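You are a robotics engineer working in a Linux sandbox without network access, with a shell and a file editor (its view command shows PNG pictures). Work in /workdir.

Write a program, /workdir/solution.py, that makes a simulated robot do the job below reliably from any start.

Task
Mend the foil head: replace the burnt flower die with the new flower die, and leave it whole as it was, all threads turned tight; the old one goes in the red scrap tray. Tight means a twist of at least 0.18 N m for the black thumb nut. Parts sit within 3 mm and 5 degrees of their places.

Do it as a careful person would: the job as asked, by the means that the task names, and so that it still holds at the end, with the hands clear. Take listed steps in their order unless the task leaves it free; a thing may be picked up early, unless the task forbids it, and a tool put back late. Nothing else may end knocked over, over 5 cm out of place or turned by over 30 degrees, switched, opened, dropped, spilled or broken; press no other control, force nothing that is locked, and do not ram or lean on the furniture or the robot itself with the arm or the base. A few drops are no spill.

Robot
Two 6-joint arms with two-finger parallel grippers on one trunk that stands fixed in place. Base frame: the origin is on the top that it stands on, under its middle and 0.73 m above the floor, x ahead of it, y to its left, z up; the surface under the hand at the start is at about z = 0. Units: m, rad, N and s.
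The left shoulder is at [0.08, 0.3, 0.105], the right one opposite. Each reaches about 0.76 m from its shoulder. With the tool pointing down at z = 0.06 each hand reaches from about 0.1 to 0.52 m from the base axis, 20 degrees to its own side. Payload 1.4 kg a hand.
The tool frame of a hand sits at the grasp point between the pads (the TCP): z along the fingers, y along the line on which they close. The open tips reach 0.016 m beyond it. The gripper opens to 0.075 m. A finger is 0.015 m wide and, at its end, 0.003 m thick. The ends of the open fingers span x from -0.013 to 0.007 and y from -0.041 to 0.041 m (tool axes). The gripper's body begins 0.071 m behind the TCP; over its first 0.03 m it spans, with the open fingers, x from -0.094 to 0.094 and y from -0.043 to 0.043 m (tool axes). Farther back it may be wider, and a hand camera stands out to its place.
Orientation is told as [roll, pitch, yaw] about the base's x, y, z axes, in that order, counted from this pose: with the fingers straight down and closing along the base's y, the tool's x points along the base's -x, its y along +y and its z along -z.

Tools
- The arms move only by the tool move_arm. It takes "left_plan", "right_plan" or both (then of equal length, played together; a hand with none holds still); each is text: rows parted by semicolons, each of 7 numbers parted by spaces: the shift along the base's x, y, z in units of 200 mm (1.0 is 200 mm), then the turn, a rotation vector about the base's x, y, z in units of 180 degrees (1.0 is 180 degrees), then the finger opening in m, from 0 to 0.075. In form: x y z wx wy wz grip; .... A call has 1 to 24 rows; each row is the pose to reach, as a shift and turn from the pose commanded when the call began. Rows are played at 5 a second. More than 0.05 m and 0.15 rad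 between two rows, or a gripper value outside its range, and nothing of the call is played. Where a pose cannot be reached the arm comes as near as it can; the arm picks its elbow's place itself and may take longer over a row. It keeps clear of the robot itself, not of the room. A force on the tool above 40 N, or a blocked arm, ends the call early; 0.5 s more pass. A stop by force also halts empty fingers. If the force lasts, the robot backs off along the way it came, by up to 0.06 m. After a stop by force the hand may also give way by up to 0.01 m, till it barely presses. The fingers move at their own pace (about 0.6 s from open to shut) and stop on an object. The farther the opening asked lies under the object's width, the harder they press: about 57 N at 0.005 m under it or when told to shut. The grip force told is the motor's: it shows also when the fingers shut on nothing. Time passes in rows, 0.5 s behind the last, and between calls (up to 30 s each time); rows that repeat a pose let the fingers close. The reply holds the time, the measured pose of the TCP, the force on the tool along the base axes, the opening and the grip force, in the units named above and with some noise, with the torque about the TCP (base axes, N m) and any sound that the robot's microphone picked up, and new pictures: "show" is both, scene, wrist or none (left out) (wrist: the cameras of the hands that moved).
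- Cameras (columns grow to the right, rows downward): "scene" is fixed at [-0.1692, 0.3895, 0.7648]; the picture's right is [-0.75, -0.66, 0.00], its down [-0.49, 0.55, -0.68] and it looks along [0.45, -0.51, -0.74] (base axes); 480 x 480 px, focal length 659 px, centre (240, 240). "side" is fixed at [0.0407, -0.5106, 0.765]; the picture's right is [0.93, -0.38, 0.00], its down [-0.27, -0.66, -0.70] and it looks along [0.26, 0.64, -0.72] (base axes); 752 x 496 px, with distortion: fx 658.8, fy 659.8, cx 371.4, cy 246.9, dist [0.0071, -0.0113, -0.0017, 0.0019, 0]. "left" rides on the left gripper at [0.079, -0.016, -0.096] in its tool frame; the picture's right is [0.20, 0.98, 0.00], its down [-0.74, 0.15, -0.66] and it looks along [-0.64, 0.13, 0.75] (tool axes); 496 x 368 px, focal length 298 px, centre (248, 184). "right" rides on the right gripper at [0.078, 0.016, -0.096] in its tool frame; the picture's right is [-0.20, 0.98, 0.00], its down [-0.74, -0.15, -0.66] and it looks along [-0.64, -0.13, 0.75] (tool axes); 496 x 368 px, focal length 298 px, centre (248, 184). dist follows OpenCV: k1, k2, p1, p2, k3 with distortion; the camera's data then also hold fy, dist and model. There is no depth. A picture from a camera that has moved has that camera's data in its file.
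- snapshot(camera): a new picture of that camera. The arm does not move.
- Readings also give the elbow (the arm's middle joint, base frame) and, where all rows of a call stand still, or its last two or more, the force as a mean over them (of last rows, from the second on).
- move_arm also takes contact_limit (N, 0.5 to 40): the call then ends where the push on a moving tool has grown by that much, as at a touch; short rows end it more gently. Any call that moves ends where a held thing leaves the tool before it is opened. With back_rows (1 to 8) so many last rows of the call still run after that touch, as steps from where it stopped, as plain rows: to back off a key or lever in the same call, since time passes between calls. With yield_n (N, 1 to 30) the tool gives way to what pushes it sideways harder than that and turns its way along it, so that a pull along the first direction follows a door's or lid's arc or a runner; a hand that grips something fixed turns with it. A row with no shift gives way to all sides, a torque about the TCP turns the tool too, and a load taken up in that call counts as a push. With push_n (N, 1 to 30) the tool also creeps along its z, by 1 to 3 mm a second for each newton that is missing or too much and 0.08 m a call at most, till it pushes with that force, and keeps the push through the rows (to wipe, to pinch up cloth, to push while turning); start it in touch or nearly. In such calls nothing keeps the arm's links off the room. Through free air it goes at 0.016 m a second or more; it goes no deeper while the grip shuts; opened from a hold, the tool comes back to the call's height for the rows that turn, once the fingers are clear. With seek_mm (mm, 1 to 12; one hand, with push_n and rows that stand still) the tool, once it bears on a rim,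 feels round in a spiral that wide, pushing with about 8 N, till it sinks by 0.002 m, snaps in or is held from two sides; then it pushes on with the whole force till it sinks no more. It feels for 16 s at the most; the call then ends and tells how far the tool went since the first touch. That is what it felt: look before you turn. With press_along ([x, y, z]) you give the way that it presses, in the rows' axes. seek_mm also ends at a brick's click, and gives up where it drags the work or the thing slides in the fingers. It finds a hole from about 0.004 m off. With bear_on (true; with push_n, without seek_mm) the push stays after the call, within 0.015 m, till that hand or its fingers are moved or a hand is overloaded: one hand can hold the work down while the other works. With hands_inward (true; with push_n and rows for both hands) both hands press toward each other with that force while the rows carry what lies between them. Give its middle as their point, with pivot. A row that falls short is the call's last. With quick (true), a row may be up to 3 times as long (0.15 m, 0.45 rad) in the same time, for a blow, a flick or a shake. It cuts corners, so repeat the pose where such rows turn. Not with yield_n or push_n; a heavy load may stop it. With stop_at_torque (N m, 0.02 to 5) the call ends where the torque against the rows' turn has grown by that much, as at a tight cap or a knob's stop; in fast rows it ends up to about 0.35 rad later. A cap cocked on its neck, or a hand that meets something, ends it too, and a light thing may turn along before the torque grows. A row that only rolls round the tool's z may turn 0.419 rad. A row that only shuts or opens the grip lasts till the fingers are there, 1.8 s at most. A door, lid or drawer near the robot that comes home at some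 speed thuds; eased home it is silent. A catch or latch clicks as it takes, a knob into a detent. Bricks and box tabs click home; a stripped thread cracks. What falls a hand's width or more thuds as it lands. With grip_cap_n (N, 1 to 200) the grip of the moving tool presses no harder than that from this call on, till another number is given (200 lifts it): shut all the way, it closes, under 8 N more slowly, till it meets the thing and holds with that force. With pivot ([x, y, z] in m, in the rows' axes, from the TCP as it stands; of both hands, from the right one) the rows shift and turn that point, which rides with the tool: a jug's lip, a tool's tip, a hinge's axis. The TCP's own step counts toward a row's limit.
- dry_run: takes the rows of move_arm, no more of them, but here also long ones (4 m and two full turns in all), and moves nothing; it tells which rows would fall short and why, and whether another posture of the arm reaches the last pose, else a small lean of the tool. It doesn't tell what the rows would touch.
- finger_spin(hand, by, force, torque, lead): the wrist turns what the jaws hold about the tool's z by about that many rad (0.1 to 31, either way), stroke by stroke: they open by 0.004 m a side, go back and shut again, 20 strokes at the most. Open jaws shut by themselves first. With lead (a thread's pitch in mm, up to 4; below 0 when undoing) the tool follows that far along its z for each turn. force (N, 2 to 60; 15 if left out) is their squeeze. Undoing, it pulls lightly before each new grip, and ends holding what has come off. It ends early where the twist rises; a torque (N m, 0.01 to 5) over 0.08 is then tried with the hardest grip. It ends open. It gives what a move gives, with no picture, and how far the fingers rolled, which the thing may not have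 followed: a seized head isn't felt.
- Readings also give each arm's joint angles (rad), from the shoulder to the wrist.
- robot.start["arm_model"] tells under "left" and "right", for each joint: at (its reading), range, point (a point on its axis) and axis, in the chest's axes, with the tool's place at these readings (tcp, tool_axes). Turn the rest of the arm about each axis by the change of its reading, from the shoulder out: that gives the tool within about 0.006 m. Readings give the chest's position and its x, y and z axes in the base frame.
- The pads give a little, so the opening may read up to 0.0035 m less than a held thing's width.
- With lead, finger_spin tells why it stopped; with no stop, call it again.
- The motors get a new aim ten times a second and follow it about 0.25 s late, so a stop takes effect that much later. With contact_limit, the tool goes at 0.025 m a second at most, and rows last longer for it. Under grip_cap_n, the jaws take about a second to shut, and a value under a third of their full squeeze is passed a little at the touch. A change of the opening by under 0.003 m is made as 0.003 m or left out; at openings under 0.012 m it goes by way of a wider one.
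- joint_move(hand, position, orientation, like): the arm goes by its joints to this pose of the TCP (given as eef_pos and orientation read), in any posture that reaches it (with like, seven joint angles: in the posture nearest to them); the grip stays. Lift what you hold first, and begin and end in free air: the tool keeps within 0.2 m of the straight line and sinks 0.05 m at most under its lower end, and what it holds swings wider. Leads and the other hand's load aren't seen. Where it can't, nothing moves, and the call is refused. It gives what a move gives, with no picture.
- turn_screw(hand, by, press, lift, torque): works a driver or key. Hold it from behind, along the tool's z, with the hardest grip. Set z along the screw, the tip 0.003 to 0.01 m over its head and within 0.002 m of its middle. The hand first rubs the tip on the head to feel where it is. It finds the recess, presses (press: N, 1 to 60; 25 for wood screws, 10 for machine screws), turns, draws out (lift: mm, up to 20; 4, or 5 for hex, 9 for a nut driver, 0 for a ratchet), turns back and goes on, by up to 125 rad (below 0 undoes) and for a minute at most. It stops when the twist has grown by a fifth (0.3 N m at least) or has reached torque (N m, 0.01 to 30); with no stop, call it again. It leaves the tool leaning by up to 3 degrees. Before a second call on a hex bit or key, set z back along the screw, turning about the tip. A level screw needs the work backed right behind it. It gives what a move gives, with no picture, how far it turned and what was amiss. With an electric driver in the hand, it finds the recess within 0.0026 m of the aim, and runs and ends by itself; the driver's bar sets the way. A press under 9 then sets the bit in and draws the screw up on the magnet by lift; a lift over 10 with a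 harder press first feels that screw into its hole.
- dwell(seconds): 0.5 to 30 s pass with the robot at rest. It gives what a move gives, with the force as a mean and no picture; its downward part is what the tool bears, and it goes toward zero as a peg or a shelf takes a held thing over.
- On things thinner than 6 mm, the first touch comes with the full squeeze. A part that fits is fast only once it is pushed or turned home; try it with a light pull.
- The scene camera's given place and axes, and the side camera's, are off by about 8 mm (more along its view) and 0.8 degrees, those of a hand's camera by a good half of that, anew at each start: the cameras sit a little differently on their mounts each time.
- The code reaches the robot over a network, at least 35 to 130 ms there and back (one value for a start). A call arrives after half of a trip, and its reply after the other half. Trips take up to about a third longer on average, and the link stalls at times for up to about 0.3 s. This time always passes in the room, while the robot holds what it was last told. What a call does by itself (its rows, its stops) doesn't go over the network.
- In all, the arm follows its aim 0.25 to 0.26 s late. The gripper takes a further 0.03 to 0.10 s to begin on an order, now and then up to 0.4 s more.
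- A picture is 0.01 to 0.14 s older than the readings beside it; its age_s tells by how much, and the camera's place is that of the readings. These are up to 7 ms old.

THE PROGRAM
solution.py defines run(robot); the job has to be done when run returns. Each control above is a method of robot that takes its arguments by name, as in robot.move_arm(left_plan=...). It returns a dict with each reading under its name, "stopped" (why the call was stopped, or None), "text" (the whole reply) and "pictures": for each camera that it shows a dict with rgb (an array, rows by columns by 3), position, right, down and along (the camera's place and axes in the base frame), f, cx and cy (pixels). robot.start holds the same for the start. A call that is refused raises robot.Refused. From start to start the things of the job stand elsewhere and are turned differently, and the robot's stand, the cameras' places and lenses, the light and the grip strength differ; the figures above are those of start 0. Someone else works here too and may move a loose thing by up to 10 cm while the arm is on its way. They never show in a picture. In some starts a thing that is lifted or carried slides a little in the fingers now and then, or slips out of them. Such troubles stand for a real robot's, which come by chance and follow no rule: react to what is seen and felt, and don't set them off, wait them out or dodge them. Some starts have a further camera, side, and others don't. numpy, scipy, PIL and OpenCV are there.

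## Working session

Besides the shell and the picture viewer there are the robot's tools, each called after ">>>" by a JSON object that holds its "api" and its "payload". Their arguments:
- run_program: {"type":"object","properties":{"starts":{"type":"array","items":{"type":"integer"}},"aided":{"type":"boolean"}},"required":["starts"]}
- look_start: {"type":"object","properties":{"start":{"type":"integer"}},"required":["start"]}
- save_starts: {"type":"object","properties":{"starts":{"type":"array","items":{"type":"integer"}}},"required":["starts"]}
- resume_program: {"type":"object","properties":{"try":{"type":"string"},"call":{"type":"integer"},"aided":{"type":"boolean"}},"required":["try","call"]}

Start 0 reads:
t: 0.0
left_eef_pos: [0.398, 0.2934, 0.1154]
left_orientation: [-0.014, 0.003, 0.007]
left_wrist_force: [-0.4, -0.2, 0.0]
left_torque: [0.03, 0.02, 0.03]
left_finger_gap: 0.075
left_finger_force: 0.0
left_joint angles: [0.009, 0.433, 0.0, 1.335, 1.377, 1.557, 0.017]
left_elbow: [0.191, 0.299, 0.345]
right_eef_pos: [0.3982, -0.295, 0.1218]
right_orientation: [0.014, 0.019, 0.012]
right_wrist_force: [0.1, -0.5, -0.3]
right_torque: [0.02, 0.01, 0.03]
right_finger_gap: 0.075
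right_finger_force: 0.1
right_joint angles: [0.009, 0.452, 0.0, 1.285, 1.424, 1.557, -0.003]
right_elbow: [0.1949, -0.2988, 0.3429]
chest position: [-0.0001, -0.0001, 0.1051]
chest axes: [[1.0, 0.0, 0.0], [0.0, 1.0, 0.0], [0.0, 0.0, 1.0]]
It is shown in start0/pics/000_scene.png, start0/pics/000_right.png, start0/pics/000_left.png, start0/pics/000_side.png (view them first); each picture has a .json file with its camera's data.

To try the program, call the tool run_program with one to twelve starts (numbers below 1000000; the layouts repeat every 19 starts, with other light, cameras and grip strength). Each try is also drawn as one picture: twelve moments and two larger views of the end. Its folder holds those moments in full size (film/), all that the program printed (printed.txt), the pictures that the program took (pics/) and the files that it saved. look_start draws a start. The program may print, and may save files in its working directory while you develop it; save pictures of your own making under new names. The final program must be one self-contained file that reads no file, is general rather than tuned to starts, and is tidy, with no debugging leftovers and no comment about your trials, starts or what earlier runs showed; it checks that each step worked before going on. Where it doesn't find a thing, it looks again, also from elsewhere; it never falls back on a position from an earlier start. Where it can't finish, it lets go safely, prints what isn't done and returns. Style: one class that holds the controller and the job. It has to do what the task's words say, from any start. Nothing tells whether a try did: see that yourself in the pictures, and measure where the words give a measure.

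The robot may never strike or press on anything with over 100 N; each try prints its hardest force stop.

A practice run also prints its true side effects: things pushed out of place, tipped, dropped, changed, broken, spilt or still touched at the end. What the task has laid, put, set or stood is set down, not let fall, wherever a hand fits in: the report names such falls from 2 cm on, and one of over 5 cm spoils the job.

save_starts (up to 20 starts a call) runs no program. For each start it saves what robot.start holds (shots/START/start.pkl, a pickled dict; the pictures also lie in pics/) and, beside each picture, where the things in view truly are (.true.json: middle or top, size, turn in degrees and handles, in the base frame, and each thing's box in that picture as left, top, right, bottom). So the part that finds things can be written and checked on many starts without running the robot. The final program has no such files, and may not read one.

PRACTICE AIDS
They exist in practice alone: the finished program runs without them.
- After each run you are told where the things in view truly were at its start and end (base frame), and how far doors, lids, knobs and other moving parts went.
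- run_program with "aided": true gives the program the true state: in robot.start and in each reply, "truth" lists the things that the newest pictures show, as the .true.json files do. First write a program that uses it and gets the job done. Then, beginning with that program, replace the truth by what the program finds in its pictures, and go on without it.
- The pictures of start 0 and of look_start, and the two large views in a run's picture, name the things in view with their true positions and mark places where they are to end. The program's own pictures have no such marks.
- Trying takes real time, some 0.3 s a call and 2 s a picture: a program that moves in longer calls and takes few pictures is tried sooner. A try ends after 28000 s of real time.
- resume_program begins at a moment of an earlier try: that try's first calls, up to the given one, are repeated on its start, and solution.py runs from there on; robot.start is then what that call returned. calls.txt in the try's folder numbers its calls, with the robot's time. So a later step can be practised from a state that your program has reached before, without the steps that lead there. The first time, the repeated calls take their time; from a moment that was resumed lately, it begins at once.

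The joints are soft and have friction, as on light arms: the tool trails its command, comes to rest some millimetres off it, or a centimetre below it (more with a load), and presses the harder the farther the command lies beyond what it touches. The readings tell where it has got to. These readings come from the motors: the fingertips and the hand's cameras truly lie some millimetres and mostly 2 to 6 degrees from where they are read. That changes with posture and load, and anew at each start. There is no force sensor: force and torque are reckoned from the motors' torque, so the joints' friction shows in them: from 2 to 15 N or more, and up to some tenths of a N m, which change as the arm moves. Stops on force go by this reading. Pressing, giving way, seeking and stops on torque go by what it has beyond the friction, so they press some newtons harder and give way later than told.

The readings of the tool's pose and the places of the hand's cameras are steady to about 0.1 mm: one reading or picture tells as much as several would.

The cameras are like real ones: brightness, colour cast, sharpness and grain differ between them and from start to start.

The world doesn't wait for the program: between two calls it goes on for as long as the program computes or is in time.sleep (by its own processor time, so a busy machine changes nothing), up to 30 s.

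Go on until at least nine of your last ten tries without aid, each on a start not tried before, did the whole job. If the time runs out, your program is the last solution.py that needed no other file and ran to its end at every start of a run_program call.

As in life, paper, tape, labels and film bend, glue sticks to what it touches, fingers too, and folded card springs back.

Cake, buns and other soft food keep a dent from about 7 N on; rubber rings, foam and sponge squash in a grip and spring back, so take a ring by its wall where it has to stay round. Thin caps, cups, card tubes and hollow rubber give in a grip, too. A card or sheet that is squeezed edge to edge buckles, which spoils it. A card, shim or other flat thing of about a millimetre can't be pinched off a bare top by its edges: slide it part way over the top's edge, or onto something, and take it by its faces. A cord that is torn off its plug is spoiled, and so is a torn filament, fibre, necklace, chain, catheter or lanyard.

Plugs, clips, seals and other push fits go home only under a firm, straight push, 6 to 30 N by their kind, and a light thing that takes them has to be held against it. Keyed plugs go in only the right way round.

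```bash
cd /workdir; ls -laR . | head -60; nproc; free -g; python3 -c "import numpy, scipy, cv2, PIL; print(numpy.__version__, scipy.__version__, cv2.__version__, PIL.__version__)"; python3 --version
```

```text
.:
total 16
drwxr-xr-x  4 agent agent 4096 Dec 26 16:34 .
drwxr-xr-x 22 root  root  4096 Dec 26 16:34 ..
drwxr-xr-x  2 agent agent 4096 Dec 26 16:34 pics
drwxr-xr-x  3 agent agent 4096 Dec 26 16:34 start0

./pics:
total 8
drwxr-xr-x 2 agent agent 4096 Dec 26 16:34 .
drwxr-xr-x 4 agent agent 4096 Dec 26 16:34 ..

./start0:
total 12
drwxr-xr-x 3 agent agent 4096 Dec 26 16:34 .
drwxr-xr-x 4 agent agent 4096 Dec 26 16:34 ..
drwxr-xr-x 2 agent agent 4096 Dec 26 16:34 pics

./start0/pics:
total 1296
drwxr-xr-x 2 agent agent   4096 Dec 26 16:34 .
drwxr-xr-x 3 agent agent   4096 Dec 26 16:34 ..
-rw-r--r-- 1 agent agent    197 Jan  1  1970 000_left.json
-rw-r--r-- 1 agent agent 218208 Jan  1  1970 000_left.png
-rw-r--r-- 1 agent agent    197 Jan  1  1970 000_right.json
-rw-r--r-- 1 agent agent 222044 Jan  1  1970 000_right.png
-rw-r--r-- 1 agent agent    200 Jan  1  1970 000_scene.json
-rw-r--r-- 1 agent agent 365925 Jan  1  1970 000_scene.png
-rw-r--r-- 1 agent agent    277 Jan  1  1970 000_side.json
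-rw-r--r-- 1 agent agent 485107 Jan  1  1970 000_side.png
2
               total        used        free      shared  buff/cache   available
Mem:               3           0           3           0           0           3
Swap:              0           0           0
2.3.5 1.16.1 4.12.0 12.3.0
Python 3.13.15
```

View /workdir/start0/pics/000_scene.png

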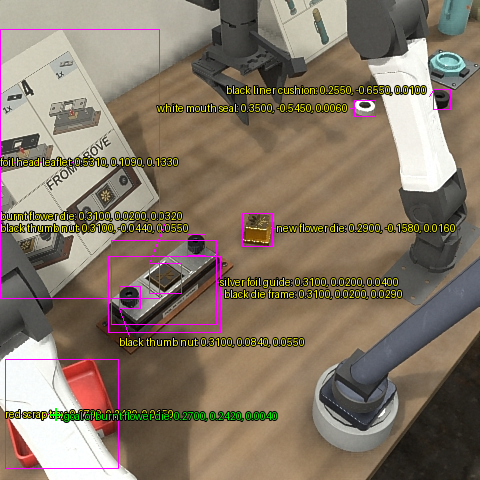

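View /workdir/start0/pics/000_side.png

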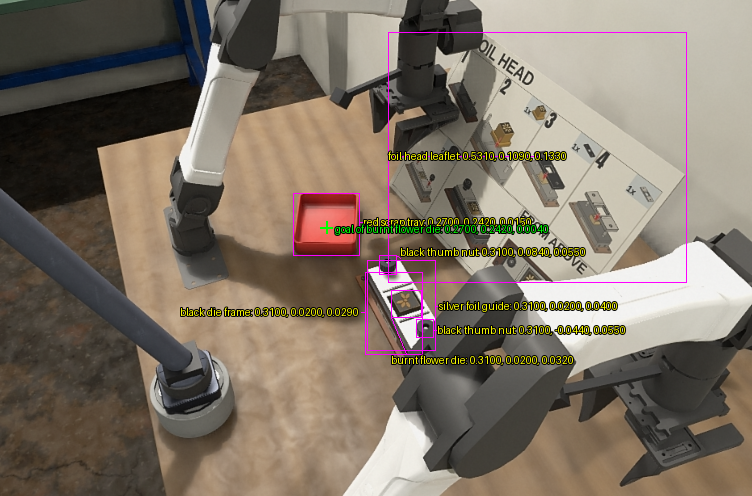

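View /workdir/start0/pics/000_left.png

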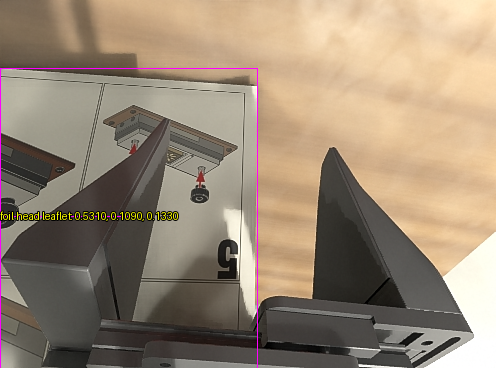

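View /workdir/start0/pics/000_right.png

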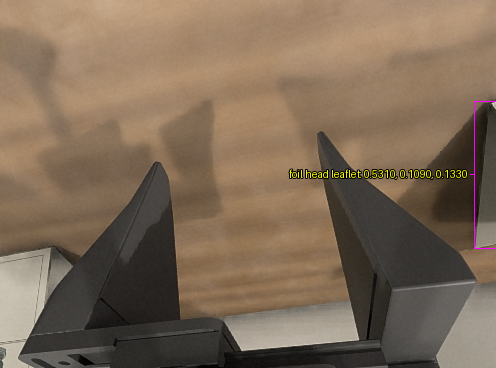

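>>> {"api": "save_starts", "payload": {"starts": [0,1,2,3,4,5,6,7,8,9,10,11,12,13,14,15,16,17,18]}}

```text
shots/0: start.pkl, pics/000_scene.true.json, pics/000_right.true.json, pics/000_left.true.json, pics/000_side.true.json
shots/1: start.pkl, pics/000_scene.true.json, pics/000_right.true.json, pics/000_left.true.json, pics/000_side.true.json
shots/2: start.pkl, pics/000_scene.true.json, pics/000_right.true.json, pics/000_left.true.json, pics/000_side.true.json
shots/3: start.pkl, pics/000_scene.true.json, pics/000_right.true.json, pics/000_left.true.json, pics/000_side.true.json
shots/4: start.pkl, pics/000_scene.true.json, pics/000_right.true.json, pics/000_left.true.json, pics/000_side.true.json
shots/5: start.pkl, pics/000_scene.true.json, pics/000_right.true.json, pics/000_left.true.json, pics/000_side.true.json
shots/6: start.pkl, pics/000_scene.true.json, pics/000_right.true.json, pics/000_left.true.json, pics/000_side.true.json
shots/7: start.pkl, pics/000_scene.true.json, pics/000_right.true.json, pics/000_left.true.json, pics/000_side.true.json
shots/8: start.pkl, pics/000_scene.true.json, pics/000_right.true.json, pics/000_left.true.json, pics/000_side.true.json
shots/9: start.pkl, pics/000_scene.true.json, pics/000_right.true.json, pics/000_left.true.json, pics/000_side.true.json
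shots/10: start.pkl, pics/000_scene.true.json, pics/000_right.true.json, pics/000_left.true.json, pics/000_side.true.json
shots/11: start.pkl, pics/000_scene.true.json, pics/000_right.true.json, pics/000_left.true.json, pics/000_side.true.json
shots/12: start.pkl, pics/000_scene.true.json, pics/000_right.true.json, pics/000_left.true.json, pics/000_side.true.json
shots/13: start.pkl, pics/000_scene.true.json, pics/000_right.true.json, pics/000_left.true.json, pics/000_side.true.json
shots/14: start.pkl, pics/000_scene.true.json, pics/000_right.true.json, pics/000_left.true.json, pics/000_side.true.json
shots/15: start.pkl, pics/000_scene.true.json, pics/000_right.true.json, pics/000_left.true.json, pics/000_side.true.json
shots/16: start.pkl, pics/000_scene.true.json, pics/000_right.true.json, pics/000_left.true.json, pics/000_side.true.json
shots/17: start.pkl, pics/000_scene.true.json, pics/000_right.true.json, pics/000_left.true.json, pics/000_side.true.json
shots/18: start.pkl, pics/000_scene.true.json, pics/000_right.true.json, pics/000_left.true.json, pics/000_side.true.json
```

```bash
cd /workdir; cat start0/pics/*.json; ls -R shots | head -40
```

```text
{"position": [0.3195, 0.2774, 0.2113], "right": [-0.2104, 0.9775, -0.0125], "down": [0.74, 0.1676, 0.6513], "along": [0.6387, 0.1277, -0.7587], "f": 298.3, "cx": 248.0, "cy": 184.0, "age_s": 0.049}{"position": [0.321, -0.2807, 0.2197], "right": [0.191, 0.9815, 0.0102], "down": [0.754, -0.1533, 0.6387], "along": [0.6285, -0.1143, -0.7693], "f": 298.3, "cx": 248.0, "cy": 184.0, "age_s": 0.048}{"position": [-0.1692, 0.3895, 0.7648], "right": [-0.7515, -0.6597, 0.0], "down": [-0.4853, 0.5528, -0.6775], "along": [0.4469, -0.5091, -0.7356], "f": 659.4, "cx": 240.0, "cy": 240.0, "age_s": 0.049}{"position": [0.0407, -0.5106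, 0.765], "right": [0.9253, -0.3792, 0.0], "down": [-0.2721, -0.6639, -0.6965], "along": [0.2641, 0.6445, -0.7175], "f": 658.8, "cx": 371.4, "cy": 246.9, "fy": 659.8, "dist": [0.0071, -0.0113, -0.0017, 0.0019, 0], "model": "radial", "age_s": 0.053}shots:
0
1
10
11
12
13
14
15
16
17
18
2
3
4
5
6
7
8
9

shots/0:
pics
start.pkl

shots/0/pics:
000_left.json
000_left.png
000_left.true.json
000_right.json
000_right.png
000_right.true.json
000_scene.json
000_scene.png
000_scene.true.json
000_side.json
000_side.png
000_side.true.json

shots/1:
```

```bash
cd /workdir; cat shots/0/pics/000_scene.true.json; echo; cat shots/0/pics/000_side.true.json; echo; python3 -c "
import pickle,pprint
d=pickle.load(open('shots/0/start.pkl','rb'))
for k,v in d.items():
    if k=='pictures':
        for c,p in v.items(): print(c,{a:(b if a!='rgb' else b.shape) for a,b in p.items()})
    else: print(k,v)
"
```

```text
{"time_s": 0.0, "things": [{"name": "new flower die", "centre": [0.29, -0.158, 0.016], "size": [0.042, 0.042, 0.032], "yaw": -148.0, "tilt": 0, "foot_top_z": [0.0, 0.032], "box": [242, 213, 272, 246]}, {"name": "black die frame", "centre": [0.31, 0.02, 0.029], "size": [0.164, 0.058, 0.01], "yaw": -90.0, "tilt": 0, "foot_top_z": [0.024, 0.034], "box": [108, 256, 220, 332]}, {"name": "silver foil guide", "centre": [0.31, 0.02, 0.04], "size": [0.156, 0.052, 0.012], "yaw": -90.0, "tilt": 0, "foot_top_z": [0.034, 0.046], "box": [111, 240, 216, 324]}, {"name": "black thumb nut", "centre": [0.31, 0.084, 0.055], "size": [0.026, 0.026, 0.022], "yaw": -90.0, "tilt": 0, "foot_top_z": [0.044, 0.066], "box": [119, 286, 140, 308]}, {"name": "black thumb nut", "centre": [0.31, -0.044, 0.055], "size": [0.026, 0.026, 0.022], "yaw": -90.0, "tilt": 0, "foot_top_z": [0.044, 0.066], "box": [187, 234,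 205, 255]}, {"name": "burnt flower die", "centre": [0.31, 0.02, 0.032], "size": [0.042, 0.042, 0.032], "yaw": -90.0, "tilt": 0, "foot_top_z": [0.016, 0.048], "box": [149, 263, 181, 293]}, {"name": "scrap", "top": [0.27, 0.242, 0.004], "size": [0.114, 0.094], "yaw": -113.0}, {"name": "red scrap tray", "centre": [0.27, 0.242, 0.015], "size": [0.12, 0.1, 0.03], "yaw": -113.0, "tilt": 0, "foot_top_z": [0.0, 0.03], "box": [5, 359, 118, 468]}, {"name": "foil head leaflet", "centre": [0.531, 0.109, 0.133], "size": [0.42, 0.193, 0.265], "yaw": -82.0, "tilt": 0, "foot_top_z": [0.0, 0.265], "box": [0, 29, 159, 298]}, {"name": "white mouth seal", "centre": [0.35, -0.545, 0.006], "size": [0.038, 0.038, 0.011], "yaw": 90.0, "tilt": 0, "foot_top_z": [0.0, 0.011], "box": [354, 100, 375, 116]}, {"name": "black liner cushion", "centre": [0.255, -0.655, 0.01], "size": [0.04, 0.04, 0.019], "yaw": 90.0, "tilt": 0, "foot_top_z": [0.0, 0.019], "box": [433, 89, 450, 109]}]}
{"time_s": 0.0, "things": [{"name": "new flower die", "centre": [0.29, -0.158, 0.016], "size": [0.042, 0.042, 0.032], "yaw": -148.0, "tilt": 0, "foot_top_z": [0.0, 0.032]}, {"name": "black die frame", "centre": [0.31, 0.02, 0.029], "size": [0.164, 0.058, 0.01], "yaw": -90.0, "tilt": 0, "foot_top_z": [0.024, 0.034], "box": [365, 272, 422, 354]}, {"name": "silver foil guide", "centre": [0.31, 0.02, 0.04], "size": [0.156, 0.052, 0.012], "yaw": -90.0, "tilt": 0, "foot_top_z": [0.034, 0.046], "box": [367, 260, 435, 350]}, {"name": "black thumb nut", "centre": [0.31, 0.084, 0.055], "size": [0.026, 0.026, 0.022], "yaw": -90.0, "tilt": 0, "foot_top_z": [0.044, 0.066], "box": [379, 255, 396, 274]}, {"name": "black thumb nut", "centre": [0.31, -0.044, 0.055], "size": [0.026, 0.026, 0.022], "yaw": -90.0, "tilt": 0, "foot_top_z": [0.044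, 0.066], "box": [416, 319, 433, 337]}, {"name": "burnt flower die", "centre": [0.31, 0.02, 0.032], "size": [0.042, 0.042, 0.032], "yaw": -90.0, "tilt": 0, "foot_top_z": [0.016, 0.048], "box": [391, 290, 421, 317]}, {"name": "scrap", "top": [0.27, 0.242, 0.004], "size": [0.114, 0.094], "yaw": -113.0}, {"name": "red scrap tray", "centre": [0.27, 0.242, 0.015], "size": [0.12, 0.1, 0.03], "yaw": -113.0, "tilt": 0, "foot_top_z": [0.0, 0.03], "box": [293, 193, 359, 255]}, {"name": "foil head leaflet", "centre": [0.531, 0.109, 0.133], "size": [0.42, 0.193, 0.265], "yaw": -82.0, "tilt": 0, "foot_top_z": [0.0, 0.265], "box": [388, 32, 686, 282]}, {"name": "white mouth seal", "centre": [0.35, -0.545, 0.006], "size": [0.038, 0.038, 0.011], "yaw": 90.0, "tilt": 0, "foot_top_z": [0.0, 0.011]}, {"name": "black liner cushion", "centre": [0.255, -0.655, 0.01], "size": [0.04, 0.04, 0.019], "yaw": 90.0, "tilt": 0, "foot_top_z": [0.0, 0.019]}]}
stopped None
text t: 0.0
left_eef_pos: [0.398, 0.2934, 0.1154]
left_orientation: [-0.014, 0.003, 0.007]
left_wrist_force: [-0.4, -0.2, 0.0]
left_torque: [0.03, 0.02, 0.03]
left_finger_gap: 0.075
left_finger_force: 0.0
left_joint angles: [0.009, 0.433, 0.0, 1.335, 1.377, 1.557, 0.017]
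left_elbow: [0.191, 0.299, 0.345]
right_eef_pos: [0.3982, -0.295, 0.1218]
right_orientation: [0.014, 0.019, 0.012]
right_wrist_force: [0.1, -0.5, -0.3]
right_torque: [0.02, 0.01, 0.03]
right_finger_gap: 0.075
right_finger_force: 0.1
right_joint angles: [0.009, 0.452, 0.0, 1.285, 1.424, 1.557, -0.003]
right_elbow: [0.1949, -0.2988, 0.3429]
chest position: [-0.0001, -0.0001, 0.1051]
chest axes: [[1.0, 0.0, 0.0], [0.0, 1.0, 0.0], [0.0, 0.0, 1.0]]
t 0.0
left_eef_pos [0.398, 0.2934, 0.1154]
left_orientation [-0.014, 0.003, 0.007]
left_wrist_force [-0.4, -0.2, 0.0]
left_torque [0.03, 0.02, 0.03]
left_finger_gap 0.075
left_finger_force 0.0
left_joint angles [0.009, 0.433, 0.0, 1.335, 1.377, 1.557, 0.017]
left_elbow [0.191, 0.299, 0.345]
right_eef_pos [0.3982, -0.295, 0.1218]
right_orientation [0.014, 0.019, 0.012]
right_wrist_force [0.1, -0.5, -0.3]
right_torque [0.02, 0.01, 0.03]
right_finger_gap 0.075
right_finger_force 0.1
right_joint angles [0.009, 0.452, 0.0, 1.285, 1.424, 1.557, -0.003]
right_elbow [0.1949, -0.2988, 0.3429]
chest position [-0.0001, -0.0001, 0.1051]
chest axes [[1.0, 0.0, 0.0], [0.0, 1.0, 0.0], [0.0, 0.0, 1.0]]
scene {'position': array([-0.1692,  0.3895,  0.7648]), 'right': array([-0.7515, -0.6597,  0.    ]), 'down': array([-0.4853,  0.5528, -0.6775]), 'along': array([ 0.4469, -0.5091, -0.7356]), 'f': 659.4, 'cx': 240.0, 'cy': 240.0, 'age_s': 0.049, 'rgb': (480, 480, 3)}
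right {'position': array([ 0.321 , -0.2807,  0.2197]), 'right': array([0.191 , 0.9815, 0.0102]), 'down': array([ 0.754 , -0.1533,  0.6387]), 'along': array([ 0.6285, -0.1143, -0.7693]), 'f': 298.3, 'cx': 248.0, 'cy': 184.0, 'age_s': 0.048, 'rgb': (368, 496, 3)}
left {'position': array([0.3195, 0.2774, 0.2113]), 'right': array([-0.2104,  0.9775, -0.0125]), 'down': array([0.74  , 0.1676, 0.6513]), 'along': array([ 0.6387,  0.1277, -0.7587]), 'f': 298.3, 'cx': 248.0, 'cy': 184.0, 'age_s': 0.049, 'rgb': (368, 496, 3)}
side {'position': array([ 0.0407, -0.5106,  0.765 ]), 'right': array([ 0.9253, -0.3792,  0.    ]), 'down': array([-0.2721, -0.6639, -0.6965]), 'along': array([ 0.2641,  0.6445, -0.7175]), 'f': 658.8, 'cx': 371.4, 'cy': 246.9, 'fy': 659.8, 'dist': array([ 0.0071, -0.0113, -0.0017,  0.0019,  0.    ]), 'model': 'radial', 'age_s': 0.053, 'rgb': (496, 752, 3)}
arm_model {'left': {'at': [0.0096, 0.43284, 0.0, 1.33483, 1.37724, 1.55596, 0.01676], 'range': [[-2.58309, 3.01942], [-1.53589, 2.05949], [0.0, 0.0], [0.03491, 3.05433], [-1.53589, 1.53589], [0.03491, 3.10669], [-2.05949, 2.05949]], 'point': [[0.06, 0.3, -0.0409], [0.08, 0.2998, 0.0], [0.08, 0.2998, 0.0], [0.1907, 0.2987, 0.2397], [0.4427, 0.2963, 0.2506], [0.482, 0.2959, 0.1765], [0.4424, 0.2958, 0.1413]], 'axis': [[0.0, 0.0, -1.0], [0.0096, 1.0, 0.0], [0.0, 0.0, 0.0], [0.0096, 1.0, 0.0], [0.0096, 1.0, 0.0], [1.0, -0.0096, -0.0034], [0.0035, 0.0148, 0.9999]], 'slides': [False, False, False, False, False, False, False], 'tcp': [0.3979, 0.2936, 0.0105], 'tool_axes': [[-1.0, -0.0071, 0.0036], [-0.0071, 0.9999, -0.0148], [-0.0035, -0.0148, -0.9999]]}, 'right': {'at': [0.0089, 0.45221, 0.0, 1.28526, 1.42401, 1.55666, -0.00332], 'range': [[-2.58309, 3.01942], [-1.53589, 2.05949], [0.0, 0.0], [0.03491, 3.05433], [-1.53589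, 1.53589], [0.03491, 3.10669], [-2.05949, 2.05949]], 'point': [[0.06, -0.3, -0.0409], [0.08, -0.2998, 0.0], [0.08, -0.2998, 0.0], [0.1953, -0.2988, 0.2375], [0.4469, -0.2965, 0.256], [0.4849, -0.2962, 0.1813], [0.4447, -0.2961, 0.1468]], 'axis': [[0.0, 0.0, 1.0], [-0.0089, 1.0, 0.0], [0.0, 0.0, 0.0], [-0.0089, 1.0, 0.0], [-0.0089, 1.0, 0.0], [-0.9998, -0.0089, 0.0199], [-0.02, 0.0139, -0.9997]], 'slides': [False, False, False, False, False, False, False], 'tcp': [0.3981, -0.2948, 0.0167], 'tool_axes': [[-0.9997, -0.0122, 0.0198], [-0.0119, 0.9998, 0.0141], [-0.02, 0.0139, -0.9997]]}}
```

```bash
cd /workdir; cat > /tmp/a.py <<'E'
import json,glob,pickle
from PIL import Image
for s in range(19):
    d=json.load(open(f'shots/{s}/pics/000_scene.true.json'))
    p=pickle.load(open(f'shots/{s}/start.pkl','rb'))
    print('---',s,list(p['pictures']),p['pictures']['scene']['position'],p['pictures']['scene']['rgb'].shape,p['left_eef_pos'],p['right_eef_pos'],p['chest position'])
    for t in d['things']:
        print('  ',t['name'],t.get('centre',t.get('top')),t['size'],t['yaw'],t.get('box'))
E
python3 /tmp/a.py
```

```text
--- 0 ['scene', 'right', 'left', 'side'] [-0.1692  0.3895  0.7648] (480, 480, 3) [0.398, 0.2934, 0.1154] [0.3982, -0.295, 0.1218] [-0.0001, -0.0001, 0.1051]
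   new flower die [0.29, -0.158, 0.016] [0.042, 0.042, 0.032] -148.0 [242, 213, 272, 246]
   black die frame [0.31, 0.02, 0.029] [0.164, 0.058, 0.01] -90.0 [108, 256, 220, 332]
   silver foil guide [0.31, 0.02, 0.04] [0.156, 0.052, 0.012] -90.0 [111, 240, 216, 324]
   black thumb nut [0.31, 0.084, 0.055] [0.026, 0.026, 0.022] -90.0 [119, 286, 140, 308]
   black thumb nut [0.31, -0.044, 0.055] [0.026, 0.026, 0.022] -90.0 [187, 234, 205, 255]
   burnt flower die [0.31, 0.02, 0.032] [0.042, 0.042, 0.032] -90.0 [149, 263, 181, 293]
   scrap [0.27, 0.242, 0.004] [0.114, 0.094] -113.0 None
   red scrap tray [0.27, 0.242, 0.015] [0.12, 0.1, 0.03] -113.0 [5, 359, 118, 468]
   foil head leaflet [0.531, 0.109, 0.133] [0.42, 0.193, 0.265] -82.0 [0, 29, 159, 298]
   white mouth seal [0.35, -0.545, 0.006] [0.038, 0.038, 0.011] 90.0 [354, 100, 375, 116]
   black liner cushion [0.255, -0.655, 0.01] [0.04, 0.04, 0.019] 90.0 [433, 89, 450, 109]
--- 1 ['scene', 'right', 'left', 'side'] [-0.0268  0.4219  0.8414] (480, 480, 3) [0.3979, 0.2938, 0.1126] [0.3988, -0.2945, 0.1208] [0.0, -0.0001, 0.105]
   new flower die [0.217, -0.127, 0.016] [0.042, 0.042, 0.032] 119.0 [247, 230, 272, 257]
   black die frame [0.31, -0.03, 0.029] [0.164, 0.058, 0.01] -90.0 [143, 228, 223, 305]
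   silver foil guide [0.31, -0.03, 0.04] [0.156, 0.052, 0.012] -90.0 [145, 216, 220, 299]
   black thumb nut [0.31, 0.034, 0.055] [0.026, 0.026, 0.022] -90.0 [154, 269, 171, 287]
   black thumb nut [0.31, -0.094, 0.055] [0.026, 0.026, 0.022] -90.0 [194, 213, 210, 230]
   burnt flower die [0.31, -0.03, 0.032] [0.042, 0.042, 0.032] -90.0 [171, 242, 197, 267]
   scrap [0.202, 0.156, 0.004] [0.114, 0.094] -54.0 None
   red scrap tray [0.202, 0.156, 0.015] [0.12, 0.1, 0.03] -54.0 [147, 339, 223, 429]
   foil head leaflet [0.559, -0.083, 0.133] [0.42, 0.193, 0.265] -91.0 [0, 4, 187, 287]
   white mouth seal [0.35, -0.595, 0.006] [0.038, 0.038, 0.011] 90.0 [289, 66, 307, 81]
--- 2 ['scene', 'right', 'left', 'side'] [-0.2743  0.7288  0.9732] (480, 480, 3) [0.3982, 0.2931, 0.1138] [0.3992, -0.2931, 0.1218] [0.0001, 0.0, 0.105]
   new flower die [0.174, -0.173, 0.016] [0.042, 0.042, 0.032] -73.0 [314, 247, 338, 273]
   black die frame [0.31, -0.08, 0.029] [0.164, 0.058, 0.01] -90.0 [211, 234, 281, 283]
   silver foil guide [0.31, -0.08, 0.04] [0.156, 0.052, 0.012] -90.0 [213, 222, 279, 277]
   black thumb nut [0.31, -0.016, 0.055] [0.026, 0.026, 0.022] -90.0 [221, 252, 235, 267]
   black thumb nut [0.31, -0.144, 0.055] [0.026, 0.026, 0.022] -90.0 [259, 219, 271, 232]
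   burnt flower die [0.31, -0.08, 0.032] [0.042, 0.042, 0.032] -90.0 [236, 239, 258, 257]
   scrap [0.167, 0.102, 0.004] [0.114, 0.094] -86.0 None
   foil head leaflet [0.545, -0.065, 0.133] [0.42, 0.193, 0.265] -91.0 [45, 71, 249, 296]
   red scrap tray [0.167, 0.102, 0.015] [0.12, 0.1, 0.03] -86.0 [214, 310, 290, 383]
   white mouth seal [0.35, -0.645, 0.006] [0.038, 0.038, 0.011] 90.0 [354, 128, 362, 139]
   orange shoulder ring [0.255, -0.665, 0.007] [0.051, 0.051, 0.013] 90.0 [397, 135, 408, 149]
--- 3 ['scene', 'right', 'left', 'side'] [0.0134 0.5112 0.795 ] (480, 480, 3) [0.398, 0.2925, 0.1128] [0.3989, -0.293, 0.1214] [-0.0, 0.0002, 0.1047]
   new flower die [0.363, -0.234, 0.016] [0.042, 0.042, 0.032] 172.0 [252, 185, 283, 215]
   black die frame [0.31, -0.08, 0.029] [0.164, 0.058, 0.01] -90.0 [217, 231, 292, 302]
   silver foil guide [0.31, -0.08, 0.04] [0.156, 0.052, 0.012] -90.0 [219, 219, 289, 296]
   black thumb nut [0.31, -0.016, 0.055] [0.026, 0.026, 0.022] -90.0 [229, 266, 246, 284]
   black thumb nut [0.31, -0.144, 0.055] [0.026, 0.026, 0.022] -90.0 [265, 215, 280, 232]
   burnt flower die [0.31, -0.08, 0.032] [0.042, 0.042, 0.032] -90.0 [243, 243, 268, 266]
   scrap [0.235, 0.153, 0.004] [0.114, 0.094] -89.0 None
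   foil head leaflet [0.554, -0.135, 0.133] [0.42, 0.193, 0.265] -95.0 [9, 20, 255, 262]
   red scrap tray [0.235, 0.153, 0.015] [0.12, 0.1, 0.03] -89.0 [239, 353, 275, 415]
   white mouth seal [0.35, -0.645, 0.006] [0.038, 0.038, 0.011] 90.0 [343, 87, 361, 100]
--- 4 ['scene', 'right', 'left', 'side'] [-0.3675 -0.7761  0.9167] (480, 480, 3) [0.3984, 0.294, 0.121] [0.3975, -0.294, 0.1208] [0.0, 0.0001, 0.1049]
   new flower die [0.121, -0.015, 0.016] [0.042, 0.042, 0.032] -20.0 [176, 345, 203, 374]
   black die frame [0.31, 0.22, 0.029] [0.164, 0.058, 0.01] -90.0 [168, 244, 231, 283]
   silver foil guide [0.31, 0.22, 0.04] [0.156, 0.052, 0.012] -90.0 [170, 234, 229, 278]
   black thumb nut [0.31, 0.284, 0.055] [0.026, 0.026, 0.022] -90.0 [176, 230, 188, 242]
   black thumb nut [0.31, 0.156, 0.055] [0.026, 0.026, 0.022] -90.0 [209, 255, 221, 269]
   burnt flower die [0.31, 0.22, 0.032] [0.042, 0.042, 0.032] -90.0 [189, 247, 208, 261]
   scrap [0.222, 0.396, 0.004] [0.114, 0.094] -114.0 None
   white mouth seal [0.35, -0.345, 0.006] [0.038, 0.038, 0.011] 90.0 [391, 401, 414, 422]
   silvered glass liner [0.365, -0.44, 0.078] [0.047, 0.047, 0.151] 90.0 [440, 374, 480, 442]
   orange shoulder ring [0.255, -0.365, 0.007] [0.051, 0.051, 0.013] 90.0 [358, 432, 390, 461]
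   foil head leaflet [0.534, 0.117, 0.133] [0.42, 0.193, 0.265] -95.0 [221, 114, 397, 299]
   red scrap tray [0.222, 0.396, 0.015] [0.12, 0.1, 0.03] -114.0 [106, 222, 150, 263]
   black liner cushion [0.255, -0.455, 0.01] [0.04, 0.04, 0.019] 90.0 [404, 468, 431, 480]
--- 5 ['scene', 'right', 'left', 'side'] [-0.1428 -0.341   0.8516] (480, 480, 3) [0.3985, 0.2934, 0.1167] [0.3976, -0.2938, 0.1245] [-0.0001, -0.0001, 0.1049]
   new flower die [0.144, -0.145, 0.016] [0.042, 0.042, 0.032] -90.0 [278, 341, 310, 375]
   black die frame [0.31, 0.02, 0.029] [0.164, 0.058, 0.01] -90.0 [259, 227, 335, 281]
   silver foil guide [0.31, 0.02, 0.04] [0.156, 0.052, 0.012] -90.0 [261, 213, 333, 276]
   black thumb nut [0.31, 0.084, 0.055] [0.026, 0.026, 0.022] -90.0 [269, 212, 281, 226]
   black thumb nut [0.31, -0.044, 0.055] [0.026, 0.026, 0.022] -90.0 [313, 250, 327, 265]
   burnt flower die [0.31, 0.02, 0.032] [0.042, 0.042, 0.032] -90.0 [285, 232, 307, 253]
   scrap [0.181, 0.167, 0.004] [0.114, 0.094] -59.0 None
   red scrap tray [0.181, 0.167, 0.015] [0.12, 0.1, 0.03] -59.0 [168, 212, 236, 268]
   foil head leaflet [0.543, -0.051, 0.133] [0.42, 0.193, 0.265] -100.0 [301, 55, 480, 284]
   silvered glass liner [0.365, -0.64, 0.078] [0.047, 0.047, 0.151] 90.0 None
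   black liner cushion [0.255, -0.655, 0.01] [0.04, 0.04, 0.019] 90.0 None
--- 6 ['scene', 'right', 'left', 'side'] [-0.5951  0.5106  0.9014] (480, 480, 3) [0.3967, 0.2933, 0.1141] [0.3982, -0.2941, 0.1224] [-0.0001, -0.0, 0.105]
   new flower die [0.18, 0.053, 0.016] [0.042, 0.042, 0.032] -130.0 [238, 328, 264, 356]
   black die frame [0.31, -0.08, 0.029] [0.164, 0.058, 0.01] -90.0 [235, 269, 316, 298]
   silver foil guide [0.31, -0.08, 0.04] [0.156, 0.052, 0.012] -90.0 [237, 255, 314, 293]
   black thumb nut [0.31, -0.016, 0.055] [0.026, 0.026, 0.022] -90.0 [243, 268, 256, 282]
   black thumb nut [0.31, -0.144, 0.055] [0.026, 0.026, 0.022] -90.0 [295, 250, 308, 264]
   burnt flower die [0.31, -0.08, 0.032] [0.042, 0.042, 0.032] -90.0 [265, 264, 286, 279]
   scrap [0.305, 0.192, 0.004] [0.114, 0.094] -110.0 None
   red scrap tray [0.305, 0.192, 0.015] [0.12, 0.1, 0.03] -110.0 [144, 301, 190, 348]
   foil head leaflet [0.545, -0.084, 0.133] [0.42, 0.193, 0.265] -73.0 [131, 95, 311, 289]
   white mouth seal [0.35, -0.645, 0.006] [0.038, 0.038, 0.011] 90.0 [450, 202, 467, 214]
   silvered glass liner [0.365, -0.74, 0.078] [0.047, 0.047, 0.151] 90.0 [475, 165, 480, 188]
--- 7 ['scene', 'right', 'left', 'side'] [-0.0569  0.3954  0.8459] (480, 480, 3) [0.3978, 0.293, 0.1124] [0.3985, -0.2936, 0.1213] [0.0001, 0.0001, 0.105]
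   new flower die [0.385, -0.119, 0.016] [0.042, 0.042, 0.032] 33.0 [227, 163, 253, 192]
   black die frame [0.31, 0.02, 0.029] [0.164, 0.058, 0.01] -90.0 [172, 220, 267, 292]
   silver foil guide [0.31, 0.02, 0.04] [0.156, 0.052, 0.012] -90.0 [175, 202, 264, 286]
   black thumb nut [0.31, 0.084, 0.055] [0.026, 0.026, 0.022] -90.0 [184, 253, 201, 272]
   black thumb nut [0.31, -0.044, 0.055] [0.026, 0.026, 0.022] -90.0 [238, 202, 255, 219]
   burnt flower die [0.31, 0.02, 0.032] [0.042, 0.042, 0.032] -90.0 [206, 229, 235, 256]
   scrap [0.18, 0.188, 0.004] [0.114, 0.094] -98.0 None
   red scrap tray [0.18, 0.188, 0.015] [0.12, 0.1, 0.03] -98.0 [171, 325, 266, 425]
   white mouth seal [0.35, -0.545, 0.006] [0.038, 0.038, 0.011] 90.0 [376, 56, 396, 73]
   foil head leaflet [0.555, -0.026, 0.133] [0.42, 0.193, 0.265] -88.0 [0, 0, 248, 244]
   orange shoulder ring [0.255, -0.565, 0.007] [0.051, 0.051, 0.013] 90.0 None
   silvered glass liner [0.365, -0.64, 0.078] [0.047, 0.047, 0.151] 90.0 None
   black liner cushion [0.255, -0.655, 0.01] [0.04, 0.04, 0.019] 90.0 None
--- 8 ['scene', 'right', 'left', 'side'] [-0.5472 -0.7866  0.795 ] (480, 480, 3) [0.398, 0.2932, 0.1132] [0.3976, -0.2934, 0.1221] [-0.0, 0.0003, 0.105]
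   new flower die [0.07, -0.148, 0.016] [0.042, 0.042, 0.032] -111.0 [201, 347, 232, 379]
   black die frame [0.26, -0.08, 0.029] [0.164, 0.058, 0.01] -90.0 [221, 279, 281, 317]
   silver foil guide [0.26, -0.08, 0.04] [0.156, 0.052, 0.012] -90.0 [223, 268, 286, 313]
   black thumb nut [0.26, -0.016, 0.055] [0.026, 0.026, 0.022] -90.0 [231, 261, 243, 276]
   black thumb nut [0.26, -0.144, 0.055] [0.026, 0.026, 0.022] -90.0 [279, 287, 291, 302]
   burnt flower die [0.26, -0.08, 0.032] [0.042, 0.042, 0.032] -90.0 [249, 279, 272, 295]
   scrap [0.243, 0.107, 0.004] [0.114, 0.094] -95.0 None
   red scrap tray [0.243, 0.107, 0.015] [0.12, 0.1, 0.03] -95.0 [156, 242, 224, 291]
   foil head leaflet [0.515, 0.001, 0.133] [0.42, 0.193, 0.265] -85.0 [212, 106, 411, 293]
   white mouth seal [0.3, -0.645, 0.006] [0.038, 0.038, 0.011] 90.0 None
   orange shoulder ring [0.205, -0.665, 0.007] [0.051, 0.051, 0.013] 90.0 None
--- 9 ['scene', 'right', 'left', 'side'] [-0.0914  0.3567  0.8339] (480, 480, 3) [0.3983, 0.2932, 0.113] [0.398, -0.294, 0.121] [-0.0001, 0.0001, 0.105]
   new flower die [0.382, -0.137, 0.016] [0.042, 0.042, 0.032] 27.0 [174, 180, 202, 209]
   black die frame [0.26, -0.13, 0.029] [0.164, 0.058, 0.01] -90.0 [197, 198, 281, 266]
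   silver foil guide [0.26, -0.13, 0.04] [0.156, 0.052, 0.012] -90.0 [199, 183, 278, 260]
   black thumb nut [0.26, -0.066, 0.055] [0.026, 0.026, 0.022] -90.0 [209, 229, 225, 247]
   black thumb nut [0.26, -0.194, 0.055] [0.026, 0.026, 0.022] -90.0 [254, 181, 270, 198]
   burnt flower die [0.26, -0.13, 0.032] [0.042, 0.042, 0.032] -90.0 [227, 207, 253, 232]
   scrap [0.215, 0.124, 0.004] [0.114, 0.094] -60.0 None
   red scrap tray [0.215, 0.124, 0.015] [0.12, 0.1, 0.03] -60.0 [123, 310, 203, 396]
   foil head leaflet [0.552, -0.047, 0.133] [0.42, 0.193, 0.265] -83.0 [0, 0, 191, 294]
   white mouth seal [0.3, -0.695, 0.006] [0.038, 0.038, 0.011] 90.0 None
--- 10 ['scene', 'right', 'left', 'side'] [-0.1324 -0.4995  0.7797] (480, 480, 3) [0.3982, 0.2931, 0.1086] [0.3981, -0.2938, 0.1218] [0.0, -0.0, 0.105]
   new flower die [0.208, -0.187, 0.016] [0.042, 0.042, 0.032] 3.0 [321, 405, 357, 447]
   black die frame [0.26, 0.02, 0.029] [0.164, 0.058, 0.01] -90.0 [245, 264, 340, 345]
   silver foil guide [0.26, 0.02, 0.04] [0.156, 0.052, 0.012] -90.0 [249, 249, 337, 337]
   black thumb nut [0.26, 0.084, 0.055] [0.026, 0.026, 0.022] -90.0 [260, 245, 277, 264]
   black thumb nut [0.26, -0.044, 0.055] [0.026, 0.026, 0.022] -90.0 [308, 302, 327, 323]
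   burnt flower die [0.26, 0.02, 0.032] [0.042, 0.042, 0.032] -90.0 [276, 277, 306, 304]
   scrap [0.253, 0.255, 0.004] [0.114, 0.094] -74.0 None
   red scrap tray [0.253, 0.255, 0.015] [0.12, 0.1, 0.03] -74.0 [167, 177, 254, 246]
   foil head leaflet [0.562, 0.152, 0.133] [0.42, 0.193, 0.265] -92.0 [288, 0, 480, 278]
   white mouth seal [0.3, -0.545, 0.006] [0.038, 0.038, 0.011] 90.0 None
   orange shoulder ring [0.205, -0.565, 0.007] [0.051, 0.051, 0.013] 90.0 None
   silvered glass liner [0.315, -0.64, 0.078] [0.047, 0.047, 0.151] 90.0 None
   black liner cushion [0.205, -0.655, 0.01] [0.04, 0.04, 0.019] 90.0 None
--- 11 ['scene', 'right', 'left', 'side'] [-0.2765  0.7121  0.9612] (480, 480, 3) [0.3982, 0.2929, 0.1125] [0.3989, -0.294, 0.1216] [0.0, -0.0, 0.1048]
   new flower die [0.316, -0.271, 0.016] [0.042, 0.042, 0.032] -102.0 [292, 187, 319, 213]
   black die frame [0.31, 0.02, 0.029] [0.164, 0.058, 0.01] -90.0 [196, 250, 263, 303]
   silver foil guide [0.31, 0.02, 0.04] [0.156, 0.052, 0.012] -90.0 [194, 238, 260, 298]
   black thumb nut [0.31, 0.084, 0.055] [0.026, 0.026, 0.022] -90.0 [197, 271, 211, 287]
   black thumb nut [0.31, -0.044, 0.055] [0.026, 0.026, 0.022] -90.0 [239, 235, 252, 249]
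   burnt flower die [0.31, 0.02, 0.032] [0.042, 0.042, 0.032] -90.0 [214, 256, 237, 275]
   scrap [0.332, 0.27, 0.004] [0.114, 0.094] -69.0 None
   red scrap tray [0.332, 0.27, 0.015] [0.12, 0.1, 0.03] -69.0 [88, 315, 166, 387]
   foil head leaflet [0.535, 0.132, 0.133] [0.42, 0.193, 0.265] -88.0 [0, 98, 207, 351]
   white mouth seal [0.35, -0.545, 0.006] [0.038, 0.038, 0.011] 90.0 [348, 135, 364, 147]
   orange shoulder ring [0.255, -0.565, 0.007] [0.051, 0.051, 0.013] 90.0 None
   silvered glass liner [0.365, -0.64, 0.078] [0.047, 0.047, 0.151] 90.0 [362, 106, 370, 117]
   black liner cushion [0.255, -0.655, 0.01] [0.04, 0.04, 0.019] 90.0 [411, 125, 420, 139]
--- 12 ['scene', 'right', 'left', 'side'] [-0.2528  0.4043  0.7562] (480, 480, 3) [0.3984, 0.2939, 0.113] [0.3984, -0.293, 0.121] [0.0001, -0.0001, 0.105]
   new flower die [0.402, 0.008, 0.016] [0.042, 0.042, 0.032] -39.0 [126, 232, 154, 263]
   black die frame [0.26, -0.08, 0.029] [0.164, 0.058, 0.01] -90.0 [187, 241, 290, 300]
   silver foil guide [0.26, -0.08, 0.04] [0.156, 0.052, 0.012] -90.0 [190, 225, 287, 293]
   black thumb nut [0.26, -0.016, 0.055] [0.026, 0.026, 0.022] -90.0 [199, 258, 217, 278]
   black thumb nut [0.26, -0.144, 0.055] [0.026, 0.026, 0.022] -90.0 [261, 219, 278, 238]
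   burnt flower die [0.26, -0.08, 0.032] [0.042, 0.042, 0.032] -90.0 [225, 243, 254, 267]
   scrap [0.148, 0.152, 0.004] [0.114, 0.094] -125.0 None
   foil head leaflet [0.561, -0.05, 0.133] [0.42, 0.193, 0.265] -89.0 [0, 5, 235, 279]
   red scrap tray [0.148, 0.152, 0.015] [0.12, 0.1, 0.03] -125.0 [119, 358, 217, 444]
   white mouth seal [0.3, -0.645, 0.006] [0.038, 0.038, 0.011] 90.0 [432, 117, 440, 130]
   orange shoulder ring [0.205, -0.665, 0.007] [0.051, 0.051, 0.013] 90.0 [462, 130, 480, 150]
--- 13 ['scene', 'right', 'left', 'side'] [-0.2618 -0.6977  1.0471] (480, 480, 3) [0.3055, 0.2934, 0.1202] [0.3976, -0.2928, 0.1212] [-0.0002, -0.0001, 0.105]
   new flower die [0.163, 0.147, 0.016] [0.042, 0.042, 0.032] -36.0 [173, 274, 195, 297]
   black die frame [0.31, 0.07, 0.029] [0.164, 0.058, 0.01] -90.0 [230, 253, 297, 305]
   silver foil guide [0.31, 0.07, 0.04] [0.156, 0.052, 0.012] -90.0 [232, 242, 295, 300]
   black thumb nut [0.31, 0.134, 0.055] [0.026, 0.026, 0.022] -90.0 [239, 239, 252, 253]
   black thumb nut [0.31, 0.006, 0.055] [0.026, 0.026, 0.022] -90.0 [275, 275, 288, 290]
   burnt flower die [0.31, 0.07, 0.032] [0.042, 0.042, 0.032] -90.0 [252, 260, 273, 278]
   scrap [0.241, 0.268, 0.004] [0.114, 0.094] -65.0 None
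   red scrap tray [0.241, 0.268, 0.015] [0.12, 0.1, 0.03] -65.0 [153, 212, 219, 263]
   white mouth seal [0.35, -0.495, 0.006] [0.038, 0.038, 0.011] 90.0 [470, 468, 480, 480]
   foil head leaflet [0.485, 0.066, 0.133] [0.42, 0.193, 0.265] -90.0 [239, 99, 438, 296]
   orange shoulder ring [0.255, -0.515, 0.007] [0.051, 0.051, 0.013] 90.0 None
--- 14 ['scene', 'right', 'left', 'side'] [-0.0248  0.426   0.8125] (480, 480, 3) [0.3975, 0.2929, 0.1132] [0.3988, -0.2938, 0.1211] [-0.0001, 0.0001, 0.105]
   new flower die [0.25, -0.29, 0.016] [0.042, 0.042, 0.032] -31.0 [271, 202, 299, 229]
   black die frame [0.26, -0.13, 0.029] [0.164, 0.058, 0.01] -90.0 [211, 236, 278, 300]
   silver foil guide [0.26, -0.13, 0.04] [0.156, 0.052, 0.012] -90.0 [214, 225, 276, 295]
   black thumb nut [0.26, -0.066, 0.055] [0.026, 0.026, 0.022] -90.0 [222, 268, 237, 284]
   black thumb nut [0.26, -0.194, 0.055] [0.026, 0.026, 0.022] -90.0 [255, 222, 268, 237]
   burnt flower die [0.26, -0.13, 0.032] [0.042, 0.042, 0.032] -90.0 [235, 247, 257, 268]
   scrap [0.315, 0.071, 0.004] [0.114, 0.094] -56.0 None
   red scrap tray [0.315, 0.071, 0.015] [0.12, 0.1, 0.03] -56.0 [134, 300, 195, 371]
   foil head leaflet [0.564, -0.03, 0.133] [0.42, 0.193, 0.265] -91.0 [0, 75, 185, 306]
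   white mouth seal [0.3, -0.695, 0.006] [0.038, 0.038, 0.011] 90.0 None
--- 15 ['scene', 'right', 'left', 'side'] [-0.3535  0.4971  0.6437] (480, 480, 3) [0.3979, 0.2935, 0.1132] [0.3987, -0.2937, 0.1212] [0.0001, -0.0, 0.105]
   new flower die [0.136, -0.128, 0.016] [0.042, 0.042, 0.032] 165.0 [280, 288, 307, 314]
   black die frame [0.31, 0.02, 0.029] [0.164, 0.058, 0.01] -90.0 [150, 275, 226, 312]
   silver foil guide [0.31, 0.02, 0.04] [0.156, 0.052, 0.012] -90.0 [152, 265, 224, 306]
   black thumb nut [0.31, 0.084, 0.055] [0.026, 0.026, 0.022] -90.0 [157, 282, 170, 296]
   black thumb nut [0.31, -0.044, 0.055] [0.026, 0.026, 0.022] -90.0 [205, 259, 217, 272]
   burnt flower die [0.31, 0.02, 0.032] [0.042, 0.042, 0.032] -90.0 [178, 275, 199, 290]
   scrap [0.176, 0.199, 0.004] [0.114, 0.094] -99.0 None
   red scrap tray [0.176, 0.199, 0.015] [0.12, 0.1, 0.03] -99.0 [140, 334, 198, 391]
   white mouth seal [0.35, -0.545, 0.006] [0.038, 0.038, 0.011] 90.0 [325, 206, 338, 215]
   foil head leaflet [0.5, -0.001, 0.133] [0.42, 0.193, 0.265] -90.0 [50, 133, 237, 300]
   orange shoulder ring [0.255, -0.565, 0.007] [0.051, 0.051, 0.013] 90.0 None
   silvered glass liner [0.365, -0.64, 0.078] [0.047, 0.047, 0.151] 90.0 None
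--- 16 ['scene', 'right', 'left', 'side'] [-0.164  -0.5464  0.7295] (480, 480, 3) [0.3986, 0.2938, 0.108] [0.3984, -0.2929, 0.121] [0.0, 0.0001, 0.1051]
   new flower die [0.216, -0.17, 0.016] [0.042, 0.042, 0.032] -11.0 [273, 351, 298, 385]
   black die frame [0.26, 0.02, 0.029] [0.164, 0.058, 0.01] -90.0 [201, 263, 281, 319]
   silver foil guide [0.26, 0.02, 0.04] [0.156, 0.052, 0.012] -90.0 [203, 250, 278, 313]
   black thumb nut [0.26, 0.084, 0.055] [0.026, 0.026, 0.022] -90.0 [211, 246, 225, 262]
   black thumb nut [0.26, -0.044, 0.055] [0.026, 0.026, 0.022] -90.0 [254, 284, 270, 301]
   burnt flower die [0.26, 0.02, 0.032] [0.042, 0.042, 0.032] -90.0 [227, 268, 252, 289]
   scrap [0.162, -0.027, 0.004] [0.114, 0.094] 91.0 None
   foil head leaflet [0.51, 0.099, 0.133] [0.42, 0.193, 0.265] -101.0 [227, 65, 419, 294]
   white mouth seal [0.3, -0.545, 0.006] [0.038, 0.038, 0.011] 90.0 None
   orange shoulder ring [0.205, -0.565, 0.007] [0.051, 0.051, 0.013] 90.0 None
   silvered glass liner [0.315, -0.64, 0.078] [0.047, 0.047, 0.151] 90.0 None
   red scrap tray [0.162, -0.027, 0.015] [0.12, 0.1, 0.03] 91.0 [168, 293, 254, 369]
   black liner cushion [0.205, -0.655, 0.01] [0.04, 0.04, 0.019] 90.0 None
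--- 17 ['scene', 'right', 'left', 'side'] [-0.0909  0.6154  0.6235] (480, 480, 3) [0.3992, 0.2927, 0.1121] [0.3067, -0.2946, 0.1243] [-0.0, -0.0001, 0.1051]
   new flower die [0.198, -0.213, 0.016] [0.042, 0.042, 0.032] -85.0 [286, 215, 310, 239]
   black die frame [0.26, -0.03, 0.029] [0.164, 0.058, 0.01] -90.0 [200, 239, 265, 290]
   silver foil guide [0.26, -0.03, 0.04] [0.156, 0.052, 0.012] -90.0 [202, 229, 263, 284]
   black thumb nut [0.26, 0.034, 0.055] [0.026, 0.026, 0.022] -90.0 [211, 258, 225, 274]
   black thumb nut [0.26, -0.094, 0.055] [0.026, 0.026, 0.022] -90.0 [243, 224, 256, 238]
   burnt flower die [0.26, -0.03, 0.032] [0.042, 0.042, 0.032] -90.0 [223, 246, 245, 262]
   scrap [0.269, 0.221, 0.004] [0.114, 0.094] -85.0 None
   red scrap tray [0.269, 0.221, 0.015] [0.12, 0.1, 0.03] -85.0 [110, 312, 183, 391]
   white mouth seal [0.3, -0.595, 0.006] [0.038, 0.038, 0.011] 90.0 [309, 148, 323, 157]
   foil head leaflet [0.489, -0.03, 0.133] [0.42, 0.193, 0.265] -105.0 [21, 88, 239, 309]
   orange shoulder ring [0.205, -0.615, 0.007] [0.051, 0.051, 0.013] 90.0 [341, 151, 359, 163]
   silvered glass liner [0.315, -0.69, 0.078] [0.047, 0.047, 0.151] 90.0 [316, 88, 335, 132]
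   black liner cushion [0.205, -0.705, 0.01] [0.04, 0.04, 0.019] 90.0 [353, 137, 361, 149]
--- 18 ['scene', 'right', 'left', 'side'] [-0.1604  0.4747  0.7927] (480, 480, 3) [0.3985, 0.2933, 0.1204] [0.3068, -0.294, 0.1213] [0.0002, -0.0002, 0.105]
   new flower die [0.33, -0.122, 0.016] [0.042, 0.042, 0.032] 37.0 [219, 197, 245, 226]
   black die frame [0.26, 0.02, 0.029] [0.164, 0.058, 0.01] -90.0 [157, 251, 258, 326]
   silver foil guide [0.26, 0.02, 0.04] [0.156, 0.052, 0.012] -90.0 [160, 234, 255, 319]
   black thumb nut [0.26, 0.084, 0.055] [0.026, 0.026, 0.022] -90.0 [170, 283, 189, 304]
   black thumb nut [0.26, -0.044, 0.055] [0.026, 0.026, 0.022] -90.0 [227, 230, 244, 250]
   burnt flower die [0.26, 0.02, 0.032] [0.042, 0.042, 0.032] -90.0 [194, 259, 224, 287]
   scrap [0.133, 0.163, 0.004] [0.114, 0.094] -122.0 None
   white mouth seal [0.3, -0.545, 0.006] [0.038, 0.038, 0.011] 90.0 [365, 93, 385, 108]
   foil head leaflet [0.504, -0.093, 0.133] [0.42, 0.193, 0.265] -98.0 [0, 0, 266, 260]
   orange shoulder ring [0.205, -0.565, 0.007] [0.051, 0.051, 0.013] 90.0 [409, 104, 418, 122]
   red scrap tray [0.133, 0.163, 0.015] [0.12, 0.1, 0.03] -122.0 [161, 351, 270, 446]
   silvered glass liner [0.315, -0.64, 0.078] [0.047, 0.047, 0.151] 90.0 [383, 6, 414, 70]
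```

```bash
cd /workdir; cat > /tmp/a.py <<'E'
import json,glob,pickle
from PIL import Image
import numpy as np
for g,rng in enumerate([range(0,6),range(6,12),range(12,19)]):
    W=Image.new('RGB',(480*4,480*2))
    for i,s in enumerate(rng):
        p=pickle.load(open(f'shots/{s}/start.pkl','rb'))
        W.paste(Image.fromarray(p['pictures']['scene']['rgb']),(480*(i%4),480*(i//4)))
    W.save(f'/tmp/scenes{g}.png')
p=pickle.load(open(f'shots/0/start.pkl','rb'))
Image.fromarray(p['pictures']['side']['rgb']).crop((340,20,720,380)).resize((1140,1080),Image.LANCZOS).save('/tmp/side0.png')
E
python3 /tmp/a.py
```

```text
(no output)
```

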